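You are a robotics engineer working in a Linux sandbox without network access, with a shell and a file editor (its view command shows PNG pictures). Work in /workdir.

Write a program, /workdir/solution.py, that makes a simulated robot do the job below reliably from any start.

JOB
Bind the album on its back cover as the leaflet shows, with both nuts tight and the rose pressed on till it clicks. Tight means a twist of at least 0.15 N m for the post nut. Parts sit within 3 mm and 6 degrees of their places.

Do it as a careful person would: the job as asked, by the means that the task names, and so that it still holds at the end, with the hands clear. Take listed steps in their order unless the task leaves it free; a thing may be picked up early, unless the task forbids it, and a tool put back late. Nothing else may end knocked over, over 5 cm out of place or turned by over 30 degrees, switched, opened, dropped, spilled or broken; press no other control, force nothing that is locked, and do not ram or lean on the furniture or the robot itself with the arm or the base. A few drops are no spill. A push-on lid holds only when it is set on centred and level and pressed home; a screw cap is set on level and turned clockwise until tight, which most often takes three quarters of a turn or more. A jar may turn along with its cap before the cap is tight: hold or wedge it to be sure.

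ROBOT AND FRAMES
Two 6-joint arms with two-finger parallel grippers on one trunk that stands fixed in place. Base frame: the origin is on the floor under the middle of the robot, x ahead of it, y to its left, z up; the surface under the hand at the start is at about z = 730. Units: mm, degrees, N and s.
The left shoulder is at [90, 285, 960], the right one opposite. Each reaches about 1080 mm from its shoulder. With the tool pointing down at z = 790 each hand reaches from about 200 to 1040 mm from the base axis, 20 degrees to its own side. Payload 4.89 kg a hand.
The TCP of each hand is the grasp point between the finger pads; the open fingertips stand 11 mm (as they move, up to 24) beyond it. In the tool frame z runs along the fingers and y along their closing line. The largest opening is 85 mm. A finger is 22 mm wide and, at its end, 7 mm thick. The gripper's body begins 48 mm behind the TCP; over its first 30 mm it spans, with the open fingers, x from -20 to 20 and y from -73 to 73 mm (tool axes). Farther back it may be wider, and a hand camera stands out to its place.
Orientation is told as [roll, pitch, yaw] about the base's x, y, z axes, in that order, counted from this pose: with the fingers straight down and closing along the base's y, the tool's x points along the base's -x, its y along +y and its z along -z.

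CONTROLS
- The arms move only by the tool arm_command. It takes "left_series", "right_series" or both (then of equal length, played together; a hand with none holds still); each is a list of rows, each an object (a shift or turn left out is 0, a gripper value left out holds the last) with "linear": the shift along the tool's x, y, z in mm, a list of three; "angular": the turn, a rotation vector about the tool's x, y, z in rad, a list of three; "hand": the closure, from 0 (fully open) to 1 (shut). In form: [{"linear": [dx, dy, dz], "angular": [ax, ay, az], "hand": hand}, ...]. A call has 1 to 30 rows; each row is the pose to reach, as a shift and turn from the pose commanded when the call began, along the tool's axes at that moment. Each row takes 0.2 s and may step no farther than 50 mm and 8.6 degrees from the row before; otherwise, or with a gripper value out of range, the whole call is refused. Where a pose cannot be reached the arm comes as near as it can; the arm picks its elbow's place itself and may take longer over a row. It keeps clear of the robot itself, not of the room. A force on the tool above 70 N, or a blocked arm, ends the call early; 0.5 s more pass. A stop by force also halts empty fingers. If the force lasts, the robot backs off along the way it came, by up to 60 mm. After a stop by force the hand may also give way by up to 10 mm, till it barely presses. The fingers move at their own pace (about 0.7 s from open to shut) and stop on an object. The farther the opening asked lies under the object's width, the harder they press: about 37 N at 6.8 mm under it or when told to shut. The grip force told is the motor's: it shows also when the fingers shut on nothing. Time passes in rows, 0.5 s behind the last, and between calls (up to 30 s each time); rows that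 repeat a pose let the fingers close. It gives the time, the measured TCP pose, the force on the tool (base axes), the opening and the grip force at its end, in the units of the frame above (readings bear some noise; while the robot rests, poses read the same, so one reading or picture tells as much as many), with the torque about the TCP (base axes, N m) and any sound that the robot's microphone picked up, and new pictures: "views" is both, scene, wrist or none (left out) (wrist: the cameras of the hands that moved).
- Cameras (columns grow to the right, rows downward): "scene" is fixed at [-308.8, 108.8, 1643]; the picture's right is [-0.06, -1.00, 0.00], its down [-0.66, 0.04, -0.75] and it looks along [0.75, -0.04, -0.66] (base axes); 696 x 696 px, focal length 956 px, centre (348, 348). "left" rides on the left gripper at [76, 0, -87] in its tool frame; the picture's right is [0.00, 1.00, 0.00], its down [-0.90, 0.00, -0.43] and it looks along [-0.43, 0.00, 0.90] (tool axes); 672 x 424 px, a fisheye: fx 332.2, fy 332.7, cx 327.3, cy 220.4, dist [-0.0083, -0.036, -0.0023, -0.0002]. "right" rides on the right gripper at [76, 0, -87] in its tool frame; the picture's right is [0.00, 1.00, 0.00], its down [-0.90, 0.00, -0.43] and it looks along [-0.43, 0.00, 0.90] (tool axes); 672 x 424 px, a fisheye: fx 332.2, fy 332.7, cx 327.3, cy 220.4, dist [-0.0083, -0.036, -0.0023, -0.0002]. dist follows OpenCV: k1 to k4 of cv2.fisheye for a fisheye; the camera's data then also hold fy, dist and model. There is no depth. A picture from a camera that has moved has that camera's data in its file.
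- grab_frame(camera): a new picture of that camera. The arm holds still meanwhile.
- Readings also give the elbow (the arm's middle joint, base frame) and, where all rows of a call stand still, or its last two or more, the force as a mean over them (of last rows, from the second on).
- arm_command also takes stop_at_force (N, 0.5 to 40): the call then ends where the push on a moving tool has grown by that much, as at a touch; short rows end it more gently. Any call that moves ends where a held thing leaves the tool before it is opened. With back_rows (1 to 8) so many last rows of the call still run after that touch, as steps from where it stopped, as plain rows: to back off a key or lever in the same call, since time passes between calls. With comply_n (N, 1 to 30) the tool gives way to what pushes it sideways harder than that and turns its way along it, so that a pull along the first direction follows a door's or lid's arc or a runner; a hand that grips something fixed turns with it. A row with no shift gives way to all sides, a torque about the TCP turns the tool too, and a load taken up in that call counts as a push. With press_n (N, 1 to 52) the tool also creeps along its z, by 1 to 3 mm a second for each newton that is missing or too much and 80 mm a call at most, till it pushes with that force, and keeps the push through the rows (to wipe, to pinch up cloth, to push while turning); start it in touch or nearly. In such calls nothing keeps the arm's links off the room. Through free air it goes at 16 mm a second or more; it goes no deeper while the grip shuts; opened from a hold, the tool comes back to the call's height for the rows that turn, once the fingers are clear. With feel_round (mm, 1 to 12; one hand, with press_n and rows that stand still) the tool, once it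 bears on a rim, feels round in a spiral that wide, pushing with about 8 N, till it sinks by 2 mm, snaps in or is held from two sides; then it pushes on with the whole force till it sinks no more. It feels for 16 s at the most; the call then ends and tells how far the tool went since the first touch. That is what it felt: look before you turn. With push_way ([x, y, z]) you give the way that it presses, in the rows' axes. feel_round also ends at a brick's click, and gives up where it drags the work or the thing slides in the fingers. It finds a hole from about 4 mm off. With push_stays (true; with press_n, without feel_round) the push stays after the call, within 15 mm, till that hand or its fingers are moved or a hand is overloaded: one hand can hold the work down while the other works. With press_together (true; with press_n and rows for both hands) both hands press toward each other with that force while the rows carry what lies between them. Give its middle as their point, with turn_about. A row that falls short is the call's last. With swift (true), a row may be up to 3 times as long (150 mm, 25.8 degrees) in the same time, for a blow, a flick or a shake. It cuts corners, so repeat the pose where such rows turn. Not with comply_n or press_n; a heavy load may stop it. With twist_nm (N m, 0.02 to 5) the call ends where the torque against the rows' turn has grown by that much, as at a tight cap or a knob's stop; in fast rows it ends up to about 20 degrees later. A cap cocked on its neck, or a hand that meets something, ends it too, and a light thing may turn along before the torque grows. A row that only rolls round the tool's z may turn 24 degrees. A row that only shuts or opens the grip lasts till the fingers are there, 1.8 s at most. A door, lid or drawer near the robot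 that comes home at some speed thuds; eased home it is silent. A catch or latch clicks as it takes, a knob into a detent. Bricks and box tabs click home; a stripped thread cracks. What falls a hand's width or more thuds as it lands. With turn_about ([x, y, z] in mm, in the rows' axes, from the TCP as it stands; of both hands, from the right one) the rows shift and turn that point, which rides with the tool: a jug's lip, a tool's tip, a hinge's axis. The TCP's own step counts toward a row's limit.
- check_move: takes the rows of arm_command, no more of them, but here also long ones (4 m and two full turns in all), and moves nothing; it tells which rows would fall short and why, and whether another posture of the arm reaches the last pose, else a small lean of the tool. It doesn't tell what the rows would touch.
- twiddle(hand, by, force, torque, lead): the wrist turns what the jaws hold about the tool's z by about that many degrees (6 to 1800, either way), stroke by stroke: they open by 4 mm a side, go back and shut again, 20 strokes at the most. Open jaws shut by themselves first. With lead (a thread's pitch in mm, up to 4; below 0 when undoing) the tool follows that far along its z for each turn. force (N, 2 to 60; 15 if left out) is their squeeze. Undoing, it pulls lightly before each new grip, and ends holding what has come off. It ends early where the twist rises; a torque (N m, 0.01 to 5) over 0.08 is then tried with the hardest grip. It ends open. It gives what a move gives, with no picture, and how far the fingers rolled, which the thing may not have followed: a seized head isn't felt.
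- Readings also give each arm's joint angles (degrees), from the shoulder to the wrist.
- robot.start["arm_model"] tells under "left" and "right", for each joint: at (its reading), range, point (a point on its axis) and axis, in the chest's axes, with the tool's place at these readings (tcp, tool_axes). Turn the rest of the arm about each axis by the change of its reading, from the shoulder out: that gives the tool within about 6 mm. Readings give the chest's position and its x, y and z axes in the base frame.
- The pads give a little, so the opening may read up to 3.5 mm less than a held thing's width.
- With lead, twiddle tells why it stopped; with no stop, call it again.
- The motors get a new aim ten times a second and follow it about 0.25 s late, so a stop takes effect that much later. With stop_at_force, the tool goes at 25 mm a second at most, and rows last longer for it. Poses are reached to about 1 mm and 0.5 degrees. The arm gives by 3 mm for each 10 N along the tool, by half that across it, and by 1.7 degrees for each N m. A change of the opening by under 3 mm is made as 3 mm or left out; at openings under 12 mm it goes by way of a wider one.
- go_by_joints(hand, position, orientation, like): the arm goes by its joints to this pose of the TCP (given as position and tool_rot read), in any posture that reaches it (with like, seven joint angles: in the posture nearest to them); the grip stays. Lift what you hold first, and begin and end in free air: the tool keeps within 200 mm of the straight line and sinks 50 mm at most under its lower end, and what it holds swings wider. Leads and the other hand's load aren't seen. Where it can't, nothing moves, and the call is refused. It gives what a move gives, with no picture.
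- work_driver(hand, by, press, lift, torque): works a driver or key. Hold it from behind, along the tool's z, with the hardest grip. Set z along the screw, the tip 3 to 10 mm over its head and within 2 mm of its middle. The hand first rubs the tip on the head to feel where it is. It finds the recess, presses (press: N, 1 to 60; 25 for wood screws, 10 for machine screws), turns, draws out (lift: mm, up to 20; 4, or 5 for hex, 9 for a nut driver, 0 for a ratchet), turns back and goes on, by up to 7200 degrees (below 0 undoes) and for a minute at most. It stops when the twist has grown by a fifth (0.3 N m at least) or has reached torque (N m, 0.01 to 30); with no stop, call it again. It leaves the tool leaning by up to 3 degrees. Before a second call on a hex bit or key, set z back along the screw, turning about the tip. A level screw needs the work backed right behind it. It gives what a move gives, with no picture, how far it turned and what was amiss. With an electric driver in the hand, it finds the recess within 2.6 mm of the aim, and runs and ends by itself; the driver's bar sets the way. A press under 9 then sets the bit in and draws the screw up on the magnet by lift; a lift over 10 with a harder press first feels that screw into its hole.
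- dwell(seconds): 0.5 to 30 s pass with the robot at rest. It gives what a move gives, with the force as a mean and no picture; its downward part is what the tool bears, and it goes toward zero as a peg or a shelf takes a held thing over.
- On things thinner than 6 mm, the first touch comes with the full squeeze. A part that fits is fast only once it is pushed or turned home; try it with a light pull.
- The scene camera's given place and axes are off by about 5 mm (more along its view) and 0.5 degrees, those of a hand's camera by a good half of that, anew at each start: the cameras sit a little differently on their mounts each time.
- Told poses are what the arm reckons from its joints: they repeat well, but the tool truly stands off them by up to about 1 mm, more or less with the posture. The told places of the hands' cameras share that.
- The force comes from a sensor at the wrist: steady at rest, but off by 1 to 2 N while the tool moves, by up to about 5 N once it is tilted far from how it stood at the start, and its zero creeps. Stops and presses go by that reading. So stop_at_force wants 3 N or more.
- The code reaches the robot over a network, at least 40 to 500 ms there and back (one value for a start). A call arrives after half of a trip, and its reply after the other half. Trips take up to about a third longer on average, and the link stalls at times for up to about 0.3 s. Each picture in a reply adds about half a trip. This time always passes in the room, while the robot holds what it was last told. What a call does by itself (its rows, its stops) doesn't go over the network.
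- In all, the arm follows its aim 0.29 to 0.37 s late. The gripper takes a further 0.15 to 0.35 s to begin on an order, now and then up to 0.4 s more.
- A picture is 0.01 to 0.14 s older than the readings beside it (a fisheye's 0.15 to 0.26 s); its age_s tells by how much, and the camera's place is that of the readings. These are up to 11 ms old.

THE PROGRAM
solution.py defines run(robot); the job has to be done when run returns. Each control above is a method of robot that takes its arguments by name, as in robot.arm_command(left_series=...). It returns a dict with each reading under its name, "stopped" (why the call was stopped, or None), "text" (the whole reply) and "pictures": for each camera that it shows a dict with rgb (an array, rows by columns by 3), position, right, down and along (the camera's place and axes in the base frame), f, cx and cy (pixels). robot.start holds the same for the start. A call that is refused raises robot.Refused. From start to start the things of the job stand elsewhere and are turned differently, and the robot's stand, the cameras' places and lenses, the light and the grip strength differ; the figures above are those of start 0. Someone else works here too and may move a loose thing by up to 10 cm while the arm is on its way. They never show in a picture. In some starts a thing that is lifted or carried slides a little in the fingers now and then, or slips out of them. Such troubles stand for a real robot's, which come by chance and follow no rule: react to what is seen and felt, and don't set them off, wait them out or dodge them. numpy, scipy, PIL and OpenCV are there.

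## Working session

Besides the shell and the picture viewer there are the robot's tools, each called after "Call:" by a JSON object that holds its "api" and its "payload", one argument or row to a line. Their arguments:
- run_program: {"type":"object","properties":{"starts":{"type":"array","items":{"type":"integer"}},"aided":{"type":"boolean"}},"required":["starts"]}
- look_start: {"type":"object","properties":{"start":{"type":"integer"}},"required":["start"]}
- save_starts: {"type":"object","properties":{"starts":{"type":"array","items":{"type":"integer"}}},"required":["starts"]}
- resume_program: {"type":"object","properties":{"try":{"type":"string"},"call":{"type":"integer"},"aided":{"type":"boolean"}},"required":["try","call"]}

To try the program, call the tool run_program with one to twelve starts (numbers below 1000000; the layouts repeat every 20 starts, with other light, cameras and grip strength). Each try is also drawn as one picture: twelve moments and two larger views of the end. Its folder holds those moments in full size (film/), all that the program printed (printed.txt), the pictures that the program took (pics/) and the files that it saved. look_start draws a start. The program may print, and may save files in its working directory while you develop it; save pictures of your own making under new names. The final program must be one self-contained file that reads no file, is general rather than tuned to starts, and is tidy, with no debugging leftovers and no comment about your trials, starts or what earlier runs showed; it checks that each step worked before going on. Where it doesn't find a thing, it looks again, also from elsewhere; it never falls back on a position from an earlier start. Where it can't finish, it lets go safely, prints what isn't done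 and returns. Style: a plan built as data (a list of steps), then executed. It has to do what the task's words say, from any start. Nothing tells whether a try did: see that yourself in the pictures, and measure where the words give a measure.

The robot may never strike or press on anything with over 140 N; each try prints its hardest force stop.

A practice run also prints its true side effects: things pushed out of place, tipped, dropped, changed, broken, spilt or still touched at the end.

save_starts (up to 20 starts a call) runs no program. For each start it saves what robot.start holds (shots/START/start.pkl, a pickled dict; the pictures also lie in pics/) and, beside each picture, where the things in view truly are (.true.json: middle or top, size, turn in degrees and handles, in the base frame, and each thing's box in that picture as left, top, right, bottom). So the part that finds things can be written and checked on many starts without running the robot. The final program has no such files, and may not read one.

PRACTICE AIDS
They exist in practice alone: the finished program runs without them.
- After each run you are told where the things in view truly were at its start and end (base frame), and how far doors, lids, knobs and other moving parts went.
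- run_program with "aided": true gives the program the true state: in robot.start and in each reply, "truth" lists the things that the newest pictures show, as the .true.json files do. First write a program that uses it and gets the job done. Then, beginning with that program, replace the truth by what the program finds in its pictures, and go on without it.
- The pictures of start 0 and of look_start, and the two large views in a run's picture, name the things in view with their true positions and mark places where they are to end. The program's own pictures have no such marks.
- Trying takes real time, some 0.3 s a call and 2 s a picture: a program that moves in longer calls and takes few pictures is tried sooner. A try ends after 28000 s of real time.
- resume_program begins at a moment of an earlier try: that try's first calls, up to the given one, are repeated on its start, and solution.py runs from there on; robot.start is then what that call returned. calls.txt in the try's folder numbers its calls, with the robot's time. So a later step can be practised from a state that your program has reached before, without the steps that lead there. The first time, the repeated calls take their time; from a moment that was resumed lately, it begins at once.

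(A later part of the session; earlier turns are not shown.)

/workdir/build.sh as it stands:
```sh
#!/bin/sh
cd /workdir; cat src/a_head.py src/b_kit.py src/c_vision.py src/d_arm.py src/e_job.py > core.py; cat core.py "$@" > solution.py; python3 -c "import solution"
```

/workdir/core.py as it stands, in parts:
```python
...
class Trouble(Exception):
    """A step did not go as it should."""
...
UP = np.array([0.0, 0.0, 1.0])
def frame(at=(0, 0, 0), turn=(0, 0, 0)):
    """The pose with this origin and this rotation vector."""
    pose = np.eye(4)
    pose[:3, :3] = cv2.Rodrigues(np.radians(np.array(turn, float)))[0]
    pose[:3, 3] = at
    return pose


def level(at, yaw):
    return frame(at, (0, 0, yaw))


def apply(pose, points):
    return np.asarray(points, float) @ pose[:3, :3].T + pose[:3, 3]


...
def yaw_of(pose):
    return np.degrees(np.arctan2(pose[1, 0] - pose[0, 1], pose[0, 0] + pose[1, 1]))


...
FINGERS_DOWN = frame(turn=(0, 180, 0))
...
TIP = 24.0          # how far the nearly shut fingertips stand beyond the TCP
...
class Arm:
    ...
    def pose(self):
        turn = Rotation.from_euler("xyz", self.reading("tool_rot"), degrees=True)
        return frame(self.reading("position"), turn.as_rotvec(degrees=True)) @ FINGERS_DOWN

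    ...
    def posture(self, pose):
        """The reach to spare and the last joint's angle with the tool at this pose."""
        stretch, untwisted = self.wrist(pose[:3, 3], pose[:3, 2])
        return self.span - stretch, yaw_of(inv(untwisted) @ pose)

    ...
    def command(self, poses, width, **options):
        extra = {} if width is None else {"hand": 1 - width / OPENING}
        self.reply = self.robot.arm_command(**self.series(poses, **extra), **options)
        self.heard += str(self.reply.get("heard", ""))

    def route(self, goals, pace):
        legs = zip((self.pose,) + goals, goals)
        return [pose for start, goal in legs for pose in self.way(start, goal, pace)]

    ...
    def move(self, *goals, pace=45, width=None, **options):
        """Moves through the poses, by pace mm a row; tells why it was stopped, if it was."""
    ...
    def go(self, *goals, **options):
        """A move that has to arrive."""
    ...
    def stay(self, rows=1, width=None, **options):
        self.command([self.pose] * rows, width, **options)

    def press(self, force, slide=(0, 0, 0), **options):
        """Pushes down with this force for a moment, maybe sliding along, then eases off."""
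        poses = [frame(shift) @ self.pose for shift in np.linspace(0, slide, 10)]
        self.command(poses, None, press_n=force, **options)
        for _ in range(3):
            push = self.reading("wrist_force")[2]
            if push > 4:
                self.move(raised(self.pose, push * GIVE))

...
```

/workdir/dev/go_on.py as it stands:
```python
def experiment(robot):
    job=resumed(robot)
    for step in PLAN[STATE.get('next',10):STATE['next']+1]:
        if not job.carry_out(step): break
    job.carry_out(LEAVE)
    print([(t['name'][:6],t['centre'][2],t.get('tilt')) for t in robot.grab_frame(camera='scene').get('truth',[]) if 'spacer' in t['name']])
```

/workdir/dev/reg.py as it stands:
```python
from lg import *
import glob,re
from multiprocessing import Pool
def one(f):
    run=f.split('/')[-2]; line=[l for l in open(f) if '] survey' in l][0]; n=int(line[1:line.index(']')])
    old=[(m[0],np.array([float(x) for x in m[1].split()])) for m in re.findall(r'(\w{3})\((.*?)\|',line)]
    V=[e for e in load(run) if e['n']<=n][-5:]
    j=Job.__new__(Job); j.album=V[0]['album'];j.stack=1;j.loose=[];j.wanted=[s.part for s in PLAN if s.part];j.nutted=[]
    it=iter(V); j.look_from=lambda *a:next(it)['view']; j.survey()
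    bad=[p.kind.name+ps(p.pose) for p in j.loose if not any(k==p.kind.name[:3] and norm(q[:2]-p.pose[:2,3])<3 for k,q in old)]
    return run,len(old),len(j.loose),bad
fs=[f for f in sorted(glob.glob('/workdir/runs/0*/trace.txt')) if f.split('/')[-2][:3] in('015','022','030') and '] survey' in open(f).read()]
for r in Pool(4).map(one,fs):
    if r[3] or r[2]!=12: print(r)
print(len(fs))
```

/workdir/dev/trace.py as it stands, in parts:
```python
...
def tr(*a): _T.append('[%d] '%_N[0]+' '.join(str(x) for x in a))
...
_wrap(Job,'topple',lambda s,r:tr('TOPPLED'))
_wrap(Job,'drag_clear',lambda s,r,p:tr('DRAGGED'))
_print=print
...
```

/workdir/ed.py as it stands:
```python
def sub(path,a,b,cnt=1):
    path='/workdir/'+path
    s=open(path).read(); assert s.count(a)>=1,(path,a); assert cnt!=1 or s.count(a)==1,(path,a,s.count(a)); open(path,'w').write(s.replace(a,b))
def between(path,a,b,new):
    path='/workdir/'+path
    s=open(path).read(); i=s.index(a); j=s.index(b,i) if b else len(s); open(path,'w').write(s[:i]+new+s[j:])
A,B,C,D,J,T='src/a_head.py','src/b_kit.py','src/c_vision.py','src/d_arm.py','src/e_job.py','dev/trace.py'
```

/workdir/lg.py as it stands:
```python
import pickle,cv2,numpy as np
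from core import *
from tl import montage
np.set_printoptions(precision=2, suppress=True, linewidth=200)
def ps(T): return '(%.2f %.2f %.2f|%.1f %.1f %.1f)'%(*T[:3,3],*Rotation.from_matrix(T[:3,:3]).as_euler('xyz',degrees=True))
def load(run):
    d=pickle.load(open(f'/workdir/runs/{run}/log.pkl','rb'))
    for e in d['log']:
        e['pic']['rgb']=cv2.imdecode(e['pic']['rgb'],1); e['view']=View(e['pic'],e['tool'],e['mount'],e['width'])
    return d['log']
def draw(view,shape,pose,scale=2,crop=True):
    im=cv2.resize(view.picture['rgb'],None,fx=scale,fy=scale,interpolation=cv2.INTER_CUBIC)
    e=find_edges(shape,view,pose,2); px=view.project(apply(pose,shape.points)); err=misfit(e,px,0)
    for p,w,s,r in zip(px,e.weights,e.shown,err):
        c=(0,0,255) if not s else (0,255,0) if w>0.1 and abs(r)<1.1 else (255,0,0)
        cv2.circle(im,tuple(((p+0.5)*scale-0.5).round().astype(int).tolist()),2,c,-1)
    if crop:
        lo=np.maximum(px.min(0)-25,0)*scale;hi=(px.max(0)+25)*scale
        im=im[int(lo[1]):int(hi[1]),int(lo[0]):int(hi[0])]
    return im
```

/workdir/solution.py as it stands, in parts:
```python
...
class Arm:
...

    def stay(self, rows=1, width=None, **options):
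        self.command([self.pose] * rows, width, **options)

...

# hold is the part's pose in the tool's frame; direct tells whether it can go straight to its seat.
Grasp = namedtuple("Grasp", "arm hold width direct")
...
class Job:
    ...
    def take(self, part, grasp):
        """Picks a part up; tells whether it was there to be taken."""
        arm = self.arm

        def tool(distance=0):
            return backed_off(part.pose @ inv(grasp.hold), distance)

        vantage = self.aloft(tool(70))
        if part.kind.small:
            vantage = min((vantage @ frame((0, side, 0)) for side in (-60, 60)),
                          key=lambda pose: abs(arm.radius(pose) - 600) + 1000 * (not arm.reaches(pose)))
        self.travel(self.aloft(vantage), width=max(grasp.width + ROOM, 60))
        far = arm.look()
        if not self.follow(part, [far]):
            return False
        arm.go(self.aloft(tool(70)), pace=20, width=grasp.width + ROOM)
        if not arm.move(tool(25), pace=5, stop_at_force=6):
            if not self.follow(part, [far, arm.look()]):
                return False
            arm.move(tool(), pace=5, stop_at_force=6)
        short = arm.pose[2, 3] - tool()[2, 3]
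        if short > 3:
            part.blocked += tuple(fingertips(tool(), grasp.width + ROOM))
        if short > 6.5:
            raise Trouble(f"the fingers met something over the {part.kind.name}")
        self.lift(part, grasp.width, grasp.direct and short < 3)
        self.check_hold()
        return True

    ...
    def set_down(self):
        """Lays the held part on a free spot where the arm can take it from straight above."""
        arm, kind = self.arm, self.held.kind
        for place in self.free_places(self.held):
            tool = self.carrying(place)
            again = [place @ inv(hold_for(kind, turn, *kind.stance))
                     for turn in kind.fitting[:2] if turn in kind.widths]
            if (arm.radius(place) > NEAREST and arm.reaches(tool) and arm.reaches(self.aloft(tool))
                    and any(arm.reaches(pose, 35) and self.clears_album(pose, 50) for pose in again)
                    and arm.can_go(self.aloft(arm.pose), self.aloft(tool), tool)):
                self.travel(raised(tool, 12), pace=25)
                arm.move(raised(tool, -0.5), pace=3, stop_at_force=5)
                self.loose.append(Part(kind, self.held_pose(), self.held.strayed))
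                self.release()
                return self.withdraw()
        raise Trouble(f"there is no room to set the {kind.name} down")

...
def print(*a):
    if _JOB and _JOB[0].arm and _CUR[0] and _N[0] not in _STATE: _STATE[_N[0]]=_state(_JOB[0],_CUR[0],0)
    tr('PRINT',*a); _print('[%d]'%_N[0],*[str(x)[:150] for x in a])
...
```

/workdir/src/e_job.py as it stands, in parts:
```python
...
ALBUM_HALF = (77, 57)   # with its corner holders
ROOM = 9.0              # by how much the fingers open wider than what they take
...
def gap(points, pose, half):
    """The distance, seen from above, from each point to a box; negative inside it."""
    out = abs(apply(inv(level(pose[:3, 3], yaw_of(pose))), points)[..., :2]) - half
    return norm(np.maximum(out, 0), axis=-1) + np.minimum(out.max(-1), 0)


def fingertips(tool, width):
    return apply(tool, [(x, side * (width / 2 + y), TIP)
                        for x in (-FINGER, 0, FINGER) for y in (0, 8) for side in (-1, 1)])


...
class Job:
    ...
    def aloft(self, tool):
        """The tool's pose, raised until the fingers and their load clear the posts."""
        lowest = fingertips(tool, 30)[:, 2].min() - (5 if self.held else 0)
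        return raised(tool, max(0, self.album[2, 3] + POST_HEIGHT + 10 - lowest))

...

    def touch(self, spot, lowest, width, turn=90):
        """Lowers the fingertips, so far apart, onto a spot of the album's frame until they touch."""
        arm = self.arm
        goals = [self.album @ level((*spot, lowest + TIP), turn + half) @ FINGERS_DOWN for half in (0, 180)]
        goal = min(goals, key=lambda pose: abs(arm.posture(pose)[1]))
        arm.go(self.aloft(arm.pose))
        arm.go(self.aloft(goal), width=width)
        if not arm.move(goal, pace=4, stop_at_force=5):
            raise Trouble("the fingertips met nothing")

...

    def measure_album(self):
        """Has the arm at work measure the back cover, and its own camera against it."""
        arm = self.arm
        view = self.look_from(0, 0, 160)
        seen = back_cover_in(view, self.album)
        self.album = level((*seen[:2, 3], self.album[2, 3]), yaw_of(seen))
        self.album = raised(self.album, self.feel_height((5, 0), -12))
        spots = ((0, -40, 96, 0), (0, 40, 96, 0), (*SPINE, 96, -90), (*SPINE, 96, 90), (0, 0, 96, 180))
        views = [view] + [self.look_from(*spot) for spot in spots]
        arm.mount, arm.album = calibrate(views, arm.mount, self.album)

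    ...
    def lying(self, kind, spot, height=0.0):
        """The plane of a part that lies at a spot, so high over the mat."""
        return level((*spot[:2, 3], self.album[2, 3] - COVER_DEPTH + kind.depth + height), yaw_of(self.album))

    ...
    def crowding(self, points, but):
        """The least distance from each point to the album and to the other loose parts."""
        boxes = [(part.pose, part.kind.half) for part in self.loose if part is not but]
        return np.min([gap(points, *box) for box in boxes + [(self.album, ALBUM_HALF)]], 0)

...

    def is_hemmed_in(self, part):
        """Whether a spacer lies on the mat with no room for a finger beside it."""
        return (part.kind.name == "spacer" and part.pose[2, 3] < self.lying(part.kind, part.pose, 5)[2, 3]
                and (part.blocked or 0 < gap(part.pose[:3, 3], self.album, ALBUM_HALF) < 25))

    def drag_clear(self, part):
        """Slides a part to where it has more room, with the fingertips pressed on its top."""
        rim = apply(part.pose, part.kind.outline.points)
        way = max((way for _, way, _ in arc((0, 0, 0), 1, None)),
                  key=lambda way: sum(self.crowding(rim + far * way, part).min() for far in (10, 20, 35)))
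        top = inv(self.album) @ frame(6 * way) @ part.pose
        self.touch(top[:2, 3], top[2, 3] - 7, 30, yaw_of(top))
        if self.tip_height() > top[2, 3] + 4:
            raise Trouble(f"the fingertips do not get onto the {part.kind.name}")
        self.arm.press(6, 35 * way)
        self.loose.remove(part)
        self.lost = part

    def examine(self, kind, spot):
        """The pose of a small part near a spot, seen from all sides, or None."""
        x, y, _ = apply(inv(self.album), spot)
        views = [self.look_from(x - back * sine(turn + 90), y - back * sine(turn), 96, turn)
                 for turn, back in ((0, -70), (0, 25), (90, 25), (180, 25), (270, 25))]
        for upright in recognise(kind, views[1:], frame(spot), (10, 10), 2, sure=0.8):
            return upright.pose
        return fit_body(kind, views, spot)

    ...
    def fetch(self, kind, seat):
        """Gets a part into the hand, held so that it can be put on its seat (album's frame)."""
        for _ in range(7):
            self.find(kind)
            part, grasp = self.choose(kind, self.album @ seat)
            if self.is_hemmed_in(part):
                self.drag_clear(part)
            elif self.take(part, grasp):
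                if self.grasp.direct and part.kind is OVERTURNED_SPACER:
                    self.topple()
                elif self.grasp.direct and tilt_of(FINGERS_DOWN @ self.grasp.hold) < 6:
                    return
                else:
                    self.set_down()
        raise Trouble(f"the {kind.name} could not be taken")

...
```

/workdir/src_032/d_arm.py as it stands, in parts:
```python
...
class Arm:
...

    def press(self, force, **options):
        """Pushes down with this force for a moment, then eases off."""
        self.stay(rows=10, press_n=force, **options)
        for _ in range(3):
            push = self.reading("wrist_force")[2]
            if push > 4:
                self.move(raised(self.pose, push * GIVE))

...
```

Call:
{"api": "resume_program", "payload": {
  "try": "032_start4",
  "call": 171,
  "aided": true
}}

```text
start 4: the program ran to its end; ended at 931 s after 255 calls; force stops 0; side effects: none; picture: runs/036_start4/film.png
truly, at the start (base frame, mm): green album page middle [551.0, -242.0, 742.0], turned 33.0 degrees; spine spacer middle [500.0, -380.0, 740.0], turned -86.0 degrees; yellow album page middle [355.0, -844.0, 742.0], turned 10.0 degrees; spine spacer middle [530.0, -508.0, 740.0], turned 12.0 degrees; pink album page middle [518.0, -835.0, 742.0], turned -88.0 degrees; spine spacer middle [286.0, -354.0, 740.0], turned 172.0 degrees; blue album page middle [385.0, -255.0, 742.0], turned -93.0 degrees; spine spacer middle [319.0, -683.0, 740.0], turned -110.0 degrees; front cover middle [320.0, -530.0, 742.0], turned -89.0 degrees; post nut middle [295.0, -240.0, 742.0], turned -90.0 degrees; post nut middle [295.0, -188.0, 742.0], turned 137.0 degrees; cover rose middle [271.0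, -751.0, 745.0], turned 75.0 degrees; back cover middle [450.0, -530.0, 767.0], turned -90.0 degrees; album project board middle [420.0, -530.0, 735.0], turned -90.0 degrees; album leaflet middle [757.0, -560.0, 863.0], turned -83.0 degrees
truly, at the end (base frame, mm): green album page middle [450.0, -529.0, 746.0], turned -90.0 degrees; spine spacer middle [450.0, -473.0, 758.0], turned -90.0 degrees; yellow album page middle [449.0, -529.0, 757.0], turned -90.0 degrees; spine spacer middle [530.0, -508.0, 740.0], turned 12.0 degrees; pink album page middle [518.0, -835.0, 742.0], turned -88.0 degrees; spine spacer middle [286.0, -354.0, 740.0], turned 172.0 degrees; blue album page middle [385.0, -255.0, 742.0], turned -93.0 degrees; spine spacer middle [449.0, -473.0, 747.0], turned -90.0 degrees; front cover middle [320.0, -530.0, 742.0], turned -89.0 degrees; post nut middle [295.0, -240.0, 742.0], turned -90.0 degrees; post nut middle [295.0, -188.0, 742.0], turned 137.0 degrees; cover rose middle [271.0, -751.0, 745.0], turned 75.0 degrees; back cover middle [450.0, -530.0, 767.0], turned -90.0 degrees; album project board middle [420.0, -530.0, 735.0], turned -90.0 degrees; album leaflet middle [757.0, -560.0, 863.0], turned -83.0 degrees
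[235] put on the second spacer: the spacer could not be taken
[299] put on the second spacer: the spacer could not be taken
[363] put on the second spacer: the spacer could not be taken
[426] [('spine ', 758.0, 0), ('spine ', 740.0, 0), ('spine ', 740.0, 0), ('spine ', 747.0, 0)]
```

```bash
cd /workdir && ./tr 036_start4 150 | head -14; ./tr 036_start4 150 | grep LOOKFOR | sed 's/.*->//' | tr '\n' ' '
```

```text
[176] LOOKFOR spacer (-57.09 0.41 82.07|-0.2 0.2 0.1) -> (-82.45 11.90 6.29|-0.3 -11.2 1.1) 
[177] CHOOSE spacer right relay (12.00 0.00 -16.50|0.0 0.0 -90.0)
[180]   >  {saf: 5} [462.0, -441.2, 771.9] [0.2, 0.2, 1.9] [-0.01, 0.07, -0.01] 30.4 [' touch']
[181]   >  {'press_n': 6} [462.1, -406.2, 760.8] [-0.4, -0.3, 0.3] [0.05, -0.05, -0.01] 30.4 []
[181] DRAGGED
[185] LOOKFOR spacer (-82.45 11.90 6.29|-0.3 -11.2 1.1) -> (-82.32 11.83 6.76|-0.1 -13.4 0.9) 
[186] CHOOSE spacer right relay (12.00 0.00 -16.50|0.0 0.0 -90.0)
[189]   >  {saf: 5} [461.5, -441.4, 771.8] [-0.2, 0.0, 1.0] [0.03, 0.0, 0.01] 30.4 [' touch']
[190]   >  {'press_n': 6} [461.8, -406.1, 760.6] [-0.5, 0.0, 0.0] [0.01, -0.06, -0.01] 30.4 []
[190] DRAGGED
[194] LOOKFOR spacer (-82.32 11.83 6.76|-0.1 -13.4 0.9) -> (-82.33 11.78 6.46|-0.1 -13.4 0.9) 
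[195] CHOOSE spacer right relay (12.00 0.00 -16.50|0.0 0.0 -90.0)
[198]   >  {saf: 5} [462.2, -441.1, 772.0] [0.0, 0.0, 1.4] [0.02, 0.01, 0.01] 30.4 [' touch']
[199]   >  {'press_n': 6} [462.1, -406.8, 761.6] [0.2, -0.4, 0.8] [0.06, 0.04, 0.0] 30.4 []
 (-82.45 11.90 6.29|-0.3 -11.2 1.1)   (-82.32 11.83 6.76|-0.1 -13.4 0.9)   (-82.33 11.78 6.46|-0.1 -13.4 0.9)   (-82.62 11.95 6.52|-0.2 -13.4 0.9)   (-82.34 12.02 6.40|0.1 -14.4 0.1)   (-82.43 11.99 6.44|-0.2 -14.9 0.1)   (-82.51 11.80 6.71|0.5 -15.2 -0.1)   (-82.65 12.00 6.11|0.1 -11.5 0.0)   (-82.58 11.94 7.39|0.1 -12.7 0.0)   (-82.88 12.15 5.69|-0.1 -14.5 -0.0)   (-83.20 11.90 6.33|-0.6 -13.0 0.2)   (-83.41 11.81 6.01|-0.0 -12.1 0.0)   (-85.03 12.15 6.39|0.4 -11.7 -0.1)   (-85.43 12.09 6.89|0.3 -12.7 0.0)   (-85.61 11.91 6.07|-0.4 -11.3 0.0)   (-85.97 11.68 6.29|0.1 -11.7 -0.0)   (-87.22 11.96 6.08|0.3 -10.5 -0.0)   (-86.72 12.04 5.90|-0.2 -10.4 0.2)   (-87.00 12.13 6.43|0.2 -11.1 0.1)   (-87.00 11.80 5.75|0.3 -10.8 0.0)   (-86.98 11.97 5.82|-0.0 -9.0 0.0)   (-87.07 11.95 5.55|0.5 -10.8 -0.0)   (-87.61 12.01 5.09|-0.2 -9.3 0.0)   (-87.65 12.16 4.30|-0.0 -1.0 -0.2)   (-117.32 12.11 4.53|0.8 -1.8 0.2)  
```

```bash
cd /workdir && cat > /tmp/e.py <<'E'
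from ed import *
between(D,'    def press(','        for _ in range(3):','''    def press(self, force, along=(), **options):
        """Pushes down with this force for a moment and on along some poses, then eases off."""
        self.command([self.pose] * 10 + self.route(along, 2.5), None, press_n=force, **options)
''')
sub(J,"self.arm.press(6, 35 * way)","self.arm.press(6, along=(frame(35 * way) @ self.arm.pose,))")
E
./py /tmp/e.py; ./build.sh dev/trace.py dev/state.py dev/go_on.py
```

```text
(no output)
```

Call:
{"api": "resume_program", "payload": {
  "try": "032_start4",
  "call": 171,
  "aided": true
}}

```text
start 4: the program ran to its end; ended at 1379 s after 404 calls; force stops 0; side effects: none; picture: runs/037_start4/film.png
truly, at the start (base frame, mm): green album page middle [551.0, -242.0, 742.0], turned 33.0 degrees; spine spacer middle [500.0, -380.0, 740.0], turned -86.0 degrees; yellow album page middle [355.0, -844.0, 742.0], turned 10.0 degrees; spine spacer middle [530.0, -508.0, 740.0], turned 12.0 degrees; pink album page middle [518.0, -835.0, 742.0], turned -88.0 degrees; spine spacer middle [286.0, -354.0, 740.0], turned 172.0 degrees; blue album page middle [385.0, -255.0, 742.0], turned -93.0 degrees; spine spacer middle [319.0, -683.0, 740.0], turned -110.0 degrees; front cover middle [320.0, -530.0, 742.0], turned -89.0 degrees; post nut middle [295.0, -240.0, 742.0], turned -90.0 degrees; post nut middle [295.0, -188.0, 742.0], turned 137.0 degrees; cover rose middle [271.0, -751.0, 745.0], turned 75.0 degrees; back cover middle [450.0, -530.0, 767.0], turned -90.0 degrees; album project board middle [420.0, -530.0, 735.0], turned -90.0 degrees; album leaflet middle [757.0, -560.0, 863.0], turned -83.0 degrees
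truly, at the end (base frame, mm): green album page middle [450.0, -529.0, 746.0], turned -90.0 degrees; spine spacer middle [462.0, -443.0, 742.0], turned -90.0 degrees; yellow album page middle [449.0, -529.0, 757.0], turned -90.0 degrees; spine spacer middle [531.0, -508.0, 740.0], turned 12.0 degrees; pink album page middle [519.0, -835.0, 742.0], turned -88.0 degrees; spine spacer middle [287.0, -354.0, 740.0], turned 172.0 degrees; blue album page middle [386.0, -255.0, 742.0], turned -93.0 degrees; spine spacer middle [449.0, -473.0, 747.0], turned -90.0 degrees; front cover middle [321.0, -530.0, 742.0], turned -89.0 degrees; post nut middle [296.0, -240.0, 742.0], turned -90.0 degrees; post nut middle [296.0, -188.0, 742.0], turned 137.0 degrees; cover rose middle [272.0, -751.0, 745.0], turned 75.0 degrees; back cover middle [450.0, -529.0, 767.0], turned -90.0 degrees; album project board middle [421.0, -530.0, 735.0], turned -90.0 degrees; album leaflet middle [757.0, -560.0, 863.0], turned -83.0 degrees
[241] put on the second spacer: the spacer could not be taken
[307] put on the second spacer: the spacer could not be taken
[374] put on the second spacer: the spacer could not be taken
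[438] put on the second spacer: the spacer could not be taken
[504] put on the second spacer: the spacer could not be taken
[572] put on the second spacer: the spacer could not be taken
[575] [('spine ', 742.0, 11), ('spine ', 740.0, 0), ('spine ', 740.0, 0), ('spine ', 747.0, 0)]
```

```bash
cd /workdir && ./tr 037_start4 150 | head -8; ./tr 037_start4 150 | grep LOOKFOR | sed 's/.*->//' | tr '\n' ' '
```

```text
[176] LOOKFOR spacer (-57.09 0.41 82.07|-0.2 0.2 0.1) -> (-82.44 11.88 6.24|-0.2 -11.3 1.1) 
[177] CHOOSE spacer right relay (12.00 0.00 -16.50|0.0 0.0 -90.0)
[180]   >  {saf: 5} [461.9, -441.2, 771.9] [0.3, -0.1, 2.2] [0.05, 0.07, -0.01] 30.4 [' touch']
[181]   >  {'press_n': 6} [462.3, -408.0, 759.2] [-1.8, -7.1, 9.0] [0.03, 0.11, 0.05] 30.8 []
[182] DRAGGED
[186] LOOKFOR spacer (-82.44 11.88 6.24|-0.2 -11.3 1.1) -> (-83.67 12.01 6.17|0.1 -13.4 -0.0) 
[187] CHOOSE spacer right relay (12.00 0.00 -16.50|0.0 0.0 -90.0)
[190]   >  {saf: 5} [462.7, -439.7, 771.6] [-0.4, 0.5, 1.9] [-0.07, -0.02, -0.01] 30.4 [' touch']
 (-82.44 11.88 6.24|-0.2 -11.3 1.1)   (-83.67 12.01 6.17|0.1 -13.4 -0.0)   (-84.14 11.65 6.04|0.2 -13.1 -0.1)   (-84.85 11.85 5.87|0.5 -12.3 -0.1)   (-84.55 11.80 6.39|-0.0 -13.2 -0.1)   (-84.46 11.73 5.64|0.2 -11.6 -0.0)   (-85.08 11.65 6.09|0.6 -11.9 -0.1)   (-84.89 11.90 6.24|-0.1 -13.1 0.1)   (-85.32 11.83 6.30|0.6 -12.4 -0.1)   (-85.19 11.92 6.18|0.3 -12.0 -0.1)   (-85.13 11.86 6.07|0.1 -12.4 -0.0)   (-84.90 12.11 5.66|-0.2 -12.1 0.1)   (-85.61 11.85 5.98|-0.1 -11.6 0.1)   (-85.59 11.81 6.39|0.1 -12.5 -0.0)   (-85.79 11.90 5.73|0.3 -12.3 -0.1)   (-86.71 11.78 5.75|0.4 -10.8 -0.1)   (-86.69 12.30 4.83|-0.3 -10.2 0.1)   (-86.40 11.94 6.40|0.2 -11.3 0.1)   (-86.51 11.98 5.58|-0.3 -10.8 0.1)   (-86.42 12.13 6.48|-0.0 -11.4 -0.1)   (-86.33 12.00 6.31|0.2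 -11.4 -0.1)   (-86.89 12.06 6.14|-0.2 -11.1 0.1)   (-86.79 12.04 5.54|-0.3 -10.6 0.1)   (-86.55 11.97 5.94|0.3 -10.9 -0.0)   (-86.19 12.18 6.50|0.1 -11.6 0.0)   (-86.91 12.22 6.09|0.4 -10.9 -0.1)   (-86.52 12.14 6.43|0.1 -11.1 -0.0)   (-86.52 12.21 5.86|0.0 -10.6 -0.1)   (-86.97 11.75 6.07|-0.1 -10.6 0.1)   (-86.92 12.17 6.01|0.0 -10.8 0.1)   (-86.58 12.17 5.67|-0.1 -11.5 0.1)   (-86.58 11.97 6.14|-0.2 -10.7 0.1)   (-87.22 12.12 6.32|0.1 -10.8 -0.0)   (-87.40 12.02 5.85|0.7 -10.5 -0.0)   (-87.21 12.14 5.86|0.2 -10.5 0.1)   (-87.25 12.30 6.49|0.2 -10.8 -0.0)   (-87.03 11.96 5.55|0.3 -10.5 0.1)   (-87.02 12.25 6.31|0.4 -10.6 -0.0)   (-86.81 12.15 5.37|0.4 -11.0 -0.0)   (-86.88 12.13 5.47|-0.2 -10.0 0.1)   (-86.82 12.18 5.75|-0.0 -10.9 0.0)   (-86.90 12.04 6.62|0.2 -11.1 -0.1)  
```

```bash
cd /workdir && cat > /tmp/e.py <<'E'
from ed import *
between(D,'    def press(','        for _ in range(3):','''    def press(self, force, **options):
        """Pushes down with this force for a moment, then eases off."""
        self.stay(rows=10, press_n=force, **options)
''')
between(J,'    def touch(','    def measure_album','''    def lower_tips(self, point, turn, width):
        """Lowers the fingertips, so far apart, toward a point (album's frame); tells whether they touch."""
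        arm = self.arm
        goals = [self.album @ level(point + TIP * UP, turn + half) @ FINGERS_DOWN for half in (0, 180)]
        goal = min(goals, key=lambda pose: abs(arm.posture(pose)[1]))
        arm.go(self.aloft(arm.pose))
        arm.go(self.aloft(goal), width=width)
        return bool(arm.move(goal, pace=4, stop_at_force=5))

    def tip_height(self):
        return self.arm.pose[2, 3] - TIP - self.album[2, 3]

    def feel_height(self, spot, lowest, width=14, press=0):
        """Touches a spot of the album, maybe presses it, and tells its height."""
        if not self.lower_tips(np.append(spot, lowest), 90, width):
            raise Trouble("the fingers met nothing on the album")
        if press:
            self.arm.press(press)
        height = self.tip_height()
        self.arm.go(self.aloft(self.arm.pose))
        return height

''')
between(J,'    def is_hemmed_in(','    def examine(','''    def is_hemmed_in(self, part, grasp):
        """Whether a spacer lies on the mat with no room for a finger beside it."""
        tips = fingertips(part.pose @ inv(grasp.hold), grasp.width + ROOM)
        return (part.kind.name == "spacer" and part.pose[2, 3] < self.lying(part.kind, part.pose, 5)[2, 3]
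                and (part.blocked or gap(tips, self.album, ALBUM_HALF).min() < 2)
                and gap(part.pose[:3, 3], self.album, ALBUM_HALF) > 0)

    def push_clear(self, part):
        """Pushes a spacer along its length to where it has more room."""
        def room(pose):
            return self.crowding(apply(pose, [(0, 0, 0), (0, 120, 0), (0, 168, 0)]), part).clip(max=13).sum()

        start = max((level(part.pose[:3, 3], yaw_of(part.pose) + turn) @ frame((aside, -62, -5.5))
                     for turn in (0, 180) for aside in (0, 8, -8)), key=room)
        local = inv(self.album) @ start
        if self.lower_tips(local[:3, 3], yaw_of(local), 5) and self.tip_height() > local[2, 3] + 4:
            raise Trouble("the fingers do not get behind the spacer")
        self.arm.move(frame(65 * start[:3, 1]) @ self.arm.pose, pace=5, stop_at_force=10)
        self.loose.remove(part)
        self.lost = part

''')
sub(J,'''            if self.is_hemmed_in(part):
                self.drag_clear(part)''','''            if self.is_hemmed_in(part, grasp):
                self.push_clear(part)''')
sub(T,"'drag_clear',lambda s,r,p:tr('DRAGGED')","'push_clear',lambda s,r,p:tr('PUSHED')")
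E
./py /tmp/e.py; echo "ATTEMPTS=2" > dev/few.py; ./build.sh dev/trace.py dev/state.py dev/go_on.py dev/few.py
```

```text
(no output)
```

Call:
{"api": "resume_program", "payload": {
  "try": "032_start4",
  "call": 171,
  "aided": true
}}

```text
start 4: the program ran to its end; ended at 552 s after 83 calls; force stops 0; side effects: none; picture: runs/038_start4/film.png
truly, at the start (base frame, mm): green album page middle [551.0, -242.0, 742.0], turned 33.0 degrees; spine spacer middle [500.0, -380.0, 740.0], turned -86.0 degrees; yellow album page middle [355.0, -844.0, 742.0], turned 10.0 degrees; spine spacer middle [530.0, -508.0, 740.0], turned 12.0 degrees; pink album page middle [518.0, -835.0, 742.0], turned -88.0 degrees; spine spacer middle [286.0, -354.0, 740.0], turned 172.0 degrees; blue album page middle [385.0, -255.0, 742.0], turned -93.0 degrees; spine spacer middle [319.0, -683.0, 740.0], turned -110.0 degrees; front cover middle [320.0, -530.0, 742.0], turned -89.0 degrees; post nut middle [295.0, -240.0, 742.0], turned -90.0 degrees; post nut middle [295.0, -188.0, 742.0], turned 137.0 degrees; cover rose middle [271.0, -751.0, 745.0], turned 75.0 degrees; back cover middle [450.0, -530.0, 767.0], turned -90.0 degrees; album project board middle [420.0, -530.0, 735.0], turned -90.0 degrees; album leaflet middle [757.0, -560.0, 863.0], turned -83.0 degrees
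truly, at the end (base frame, mm): green album page middle [450.0, -529.0, 746.0], turned -90.0 degrees; spine spacer middle [449.0, -473.0, 758.0], turned -90.0 degrees; yellow album page middle [449.0, -530.0, 757.0], turned -90.0 degrees; spine spacer middle [530.0, -508.0, 740.0], turned 12.0 degrees; pink album page middle [518.0, -835.0, 742.0], turned -88.0 degrees; spine spacer middle [286.0, -354.0, 740.0], turned 172.0 degrees; blue album page middle [385.0, -255.0, 742.0], turned -93.0 degrees; spine spacer middle [449.0, -473.0, 747.0], turned -90.0 degrees; front cover middle [320.0, -530.0, 742.0], turned -89.0 degrees; post nut middle [295.0, -240.0, 742.0], turned -90.0 degrees; post nut middle [295.0, -188.0, 742.0], turned 137.0 degrees; cover rose middle [271.0, -751.0, 745.0], turned 75.0 degrees; back cover middle [450.0, -530.0, 767.0], turned -90.0 degrees; album project board middle [420.0, -530.0, 735.0], turned -90.0 degrees; album leaflet middle [757.0, -560.0, 863.0], turned -83.0 degrees
[192] put on the second spacer: the fingers met something over the spacer
[254] [('spine ', 758.0, 0), ('spine ', 740.0, 0), ('spine ', 740.0, 0), ('spine ', 747.0, 0)]
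```

```bash
cd /workdir && ./tr 038_start4 150 | head -14
```

```text
[176] LOOKFOR spacer (-57.09 0.41 82.07|-0.2 0.2 0.1) -> (-82.47 11.78 6.33|-0.2 -9.9 1.0) 
[177] CHOOSE spacer right relay (12.00 0.00 -16.50|0.0 0.0 -90.0)
[181] PUSHED
[185] LOOKFOR spacer (-82.47 11.78 6.33|-0.2 -9.9 1.0) -> (-86.37 -48.67 5.76|-0.1 -10.6 0.8) 
[186] CHOOSE spacer right relay (-22.87 0.00 -21.19|-8.0 0.0 90.0)
[188]   follow True (400.85 -443.06 746.32|0.5 -10.1 -89.2) s1.00
[191]   follow True (400.93 -443.10 746.42|0.7 -10.4 -89.3) s1.00
[192] PRINT put on the second spacer: the fingers met something over the spacer
[194] CHOOSE spacer right relay (-32.52 -0.00 -28.68|16.0 0.0 -90.0)
[198] PUSHED
[202] LOOKFOR spacer (-86.38 -49.18 6.32|0.7 -10.4 0.8) -> (-87.26 11.80 4.32|-0.3 -1.0 0.6) 
[203] CHOOSE spacer right relay (12.00 0.00 -16.50|0.0 0.0 -90.0)
[207] PUSHED
[211] LOOKFOR spacer (-87.26 11.80 4.32|-0.3 -1.0 0.6) -> (-87.69 73.01 4.05|-0.6 -0.8 0.5) 
```

```bash
cd /workdir; ./tr 038_start4 130 | sed -n 15,26p; sed -n '190,194p' runs/038_start4/calls.txt | cut -c1-300
```

```text
[212] CHOOSE spacer right relay (-24.00 -0.00 -16.50|0.0 0.0 -90.0)
[214]   follow True (523.00 -441.63 745.25|0.0 0.0 -89.7) s1.00
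[217]   follow True (523.05 -441.38 745.84|0.0 0.0 -89.7) s1.00
[220]   lifted (546.60 -441.60 839.20|-179.6 -0.2 -179.7) 20.0
[221]   hold (-23.94 0.14 -17.01|-0.6 3.8 -90.3) s0.90 w 20.0 F [-0.4 -0.5 -0.1] at (-87.93 72.50 82.17|-0.8 3.4 0.1)
[224]   >  {saf: 5} [554.2, -408.0, 763.7] [0.5, -0.7, 0.5] [0.11, 0.11, 0.03] 20.0 [' touch']
[227] CHOOSE spacer right direct (0.00 0.00 -16.50|0.0 0.0 -90.0)
[229]   follow True (530.18 -409.75 745.78|0.0 0.0 -89.1) s1.00
[232]   follow True (530.20 -409.82 745.87|0.0 0.0 -89.2) s1.00
[235]   lifted (530.40 -409.30 839.40|179.7 0.1 -179.0) 20.0
[236]   hold (-0.25 0.16 -16.58|-0.7 0.3 -90.1) s0.98 w 20.0 F [ 0.1 -0.4 -0.2] at (-120.48 80.13 82.72|-0.6 0.6 1.0)
[238]   hold (-0.42 0.13 -16.15|-1.1 -0.2 -90.0) s0.80 w 20.0 F [-0.4 -0.5  0.2] at (-57.52 -0.55 76.14|-0.6 -0.7 -0.2)
190 423.4 s arm_command
191 424.7 s arm_command
192 426.1 s arm_command
193 427.8 s arm_command
194 428.5 s check_move
```

```bash
cd /workdir && cat > /tmp/e.py <<'E'
from ed import *
between(D,'    def go(','    def stay(','''    def distance(self, goal):
        return norm(self.pose[:3, 3] - goal[:3, 3])

    def settle(self, *goals, **options):
        """A move that makes up once for a small shortfall; tells why it was stopped, if it was."""
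        stopped = self.move(*goals, **options)
        if not stopped and 3 < self.distance(goals[-1]) < 15:
            stopped = self.move(goals[-1], **options)
        return stopped

    def go(self, *goals, **options):
        """A move that has to arrive."""
        stopped = self.settle(*goals, **options)
        if stopped or self.distance(goals[-1]) > 5:
            raise Trouble(stopped or f"the {self.side} hand fell short")

''')
sub(J,"if not arm.move(tool(25), pace=5, stop_at_force=6):","if not arm.settle(tool(25), pace=5, stop_at_force=6):")
sub(J,"arm.move(tool(), pace=5, stop_at_force=6)","arm.settle(tool(), pace=5, stop_at_force=6)")
sub(J,'"""Lays the held part on a free spot where the arm can take it from straight above."""','"""Lays the held part on a free spot where the arm can take it with the grip that is wanted."""')
sub(J,"# hold is the part's pose in the tool's frame; direct tells whether it can go straight to its seat.","# hold is the part's pose in the tool's frame; direct tells whether it needs no second grip.")
E
./py /tmp/e.py; ./build.sh; awk 'length>110{print FILENAME": "FNR": "length}' src/*.py; wc -l solution.py; python3 -m pyflakes solution.py 2>&1 | head; python3 - <<'E'
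import ast,re
s=open('/workdir/solution.py').read(); t=ast.parse(s)
names=[n.name for n in ast.walk(t) if isinstance(n,(ast.FunctionDef,ast.ClassDef))]+[x.id for n in t.body if isinstance(n,ast.Assign) for x in n.targets if isinstance(x,ast.Name)]
print([n for n in names if len(re.findall(r'\b'+n+r'\b',s))<2])
E
time OMP_NUM_THREADS=1 ./py dev/reg.py
```

```text
1532 solution.py
python3.13: No module named pyflakes
[]
29
real	2m10.407s
user	3m43.293s
sys	0m8.795s
```

```bash
cd /workdir && rm -rf src_039 && cp -r src src_039 && cp solution.py src_039/solution_clean.py && grep -c "development" solution.py
```

```text
0
```

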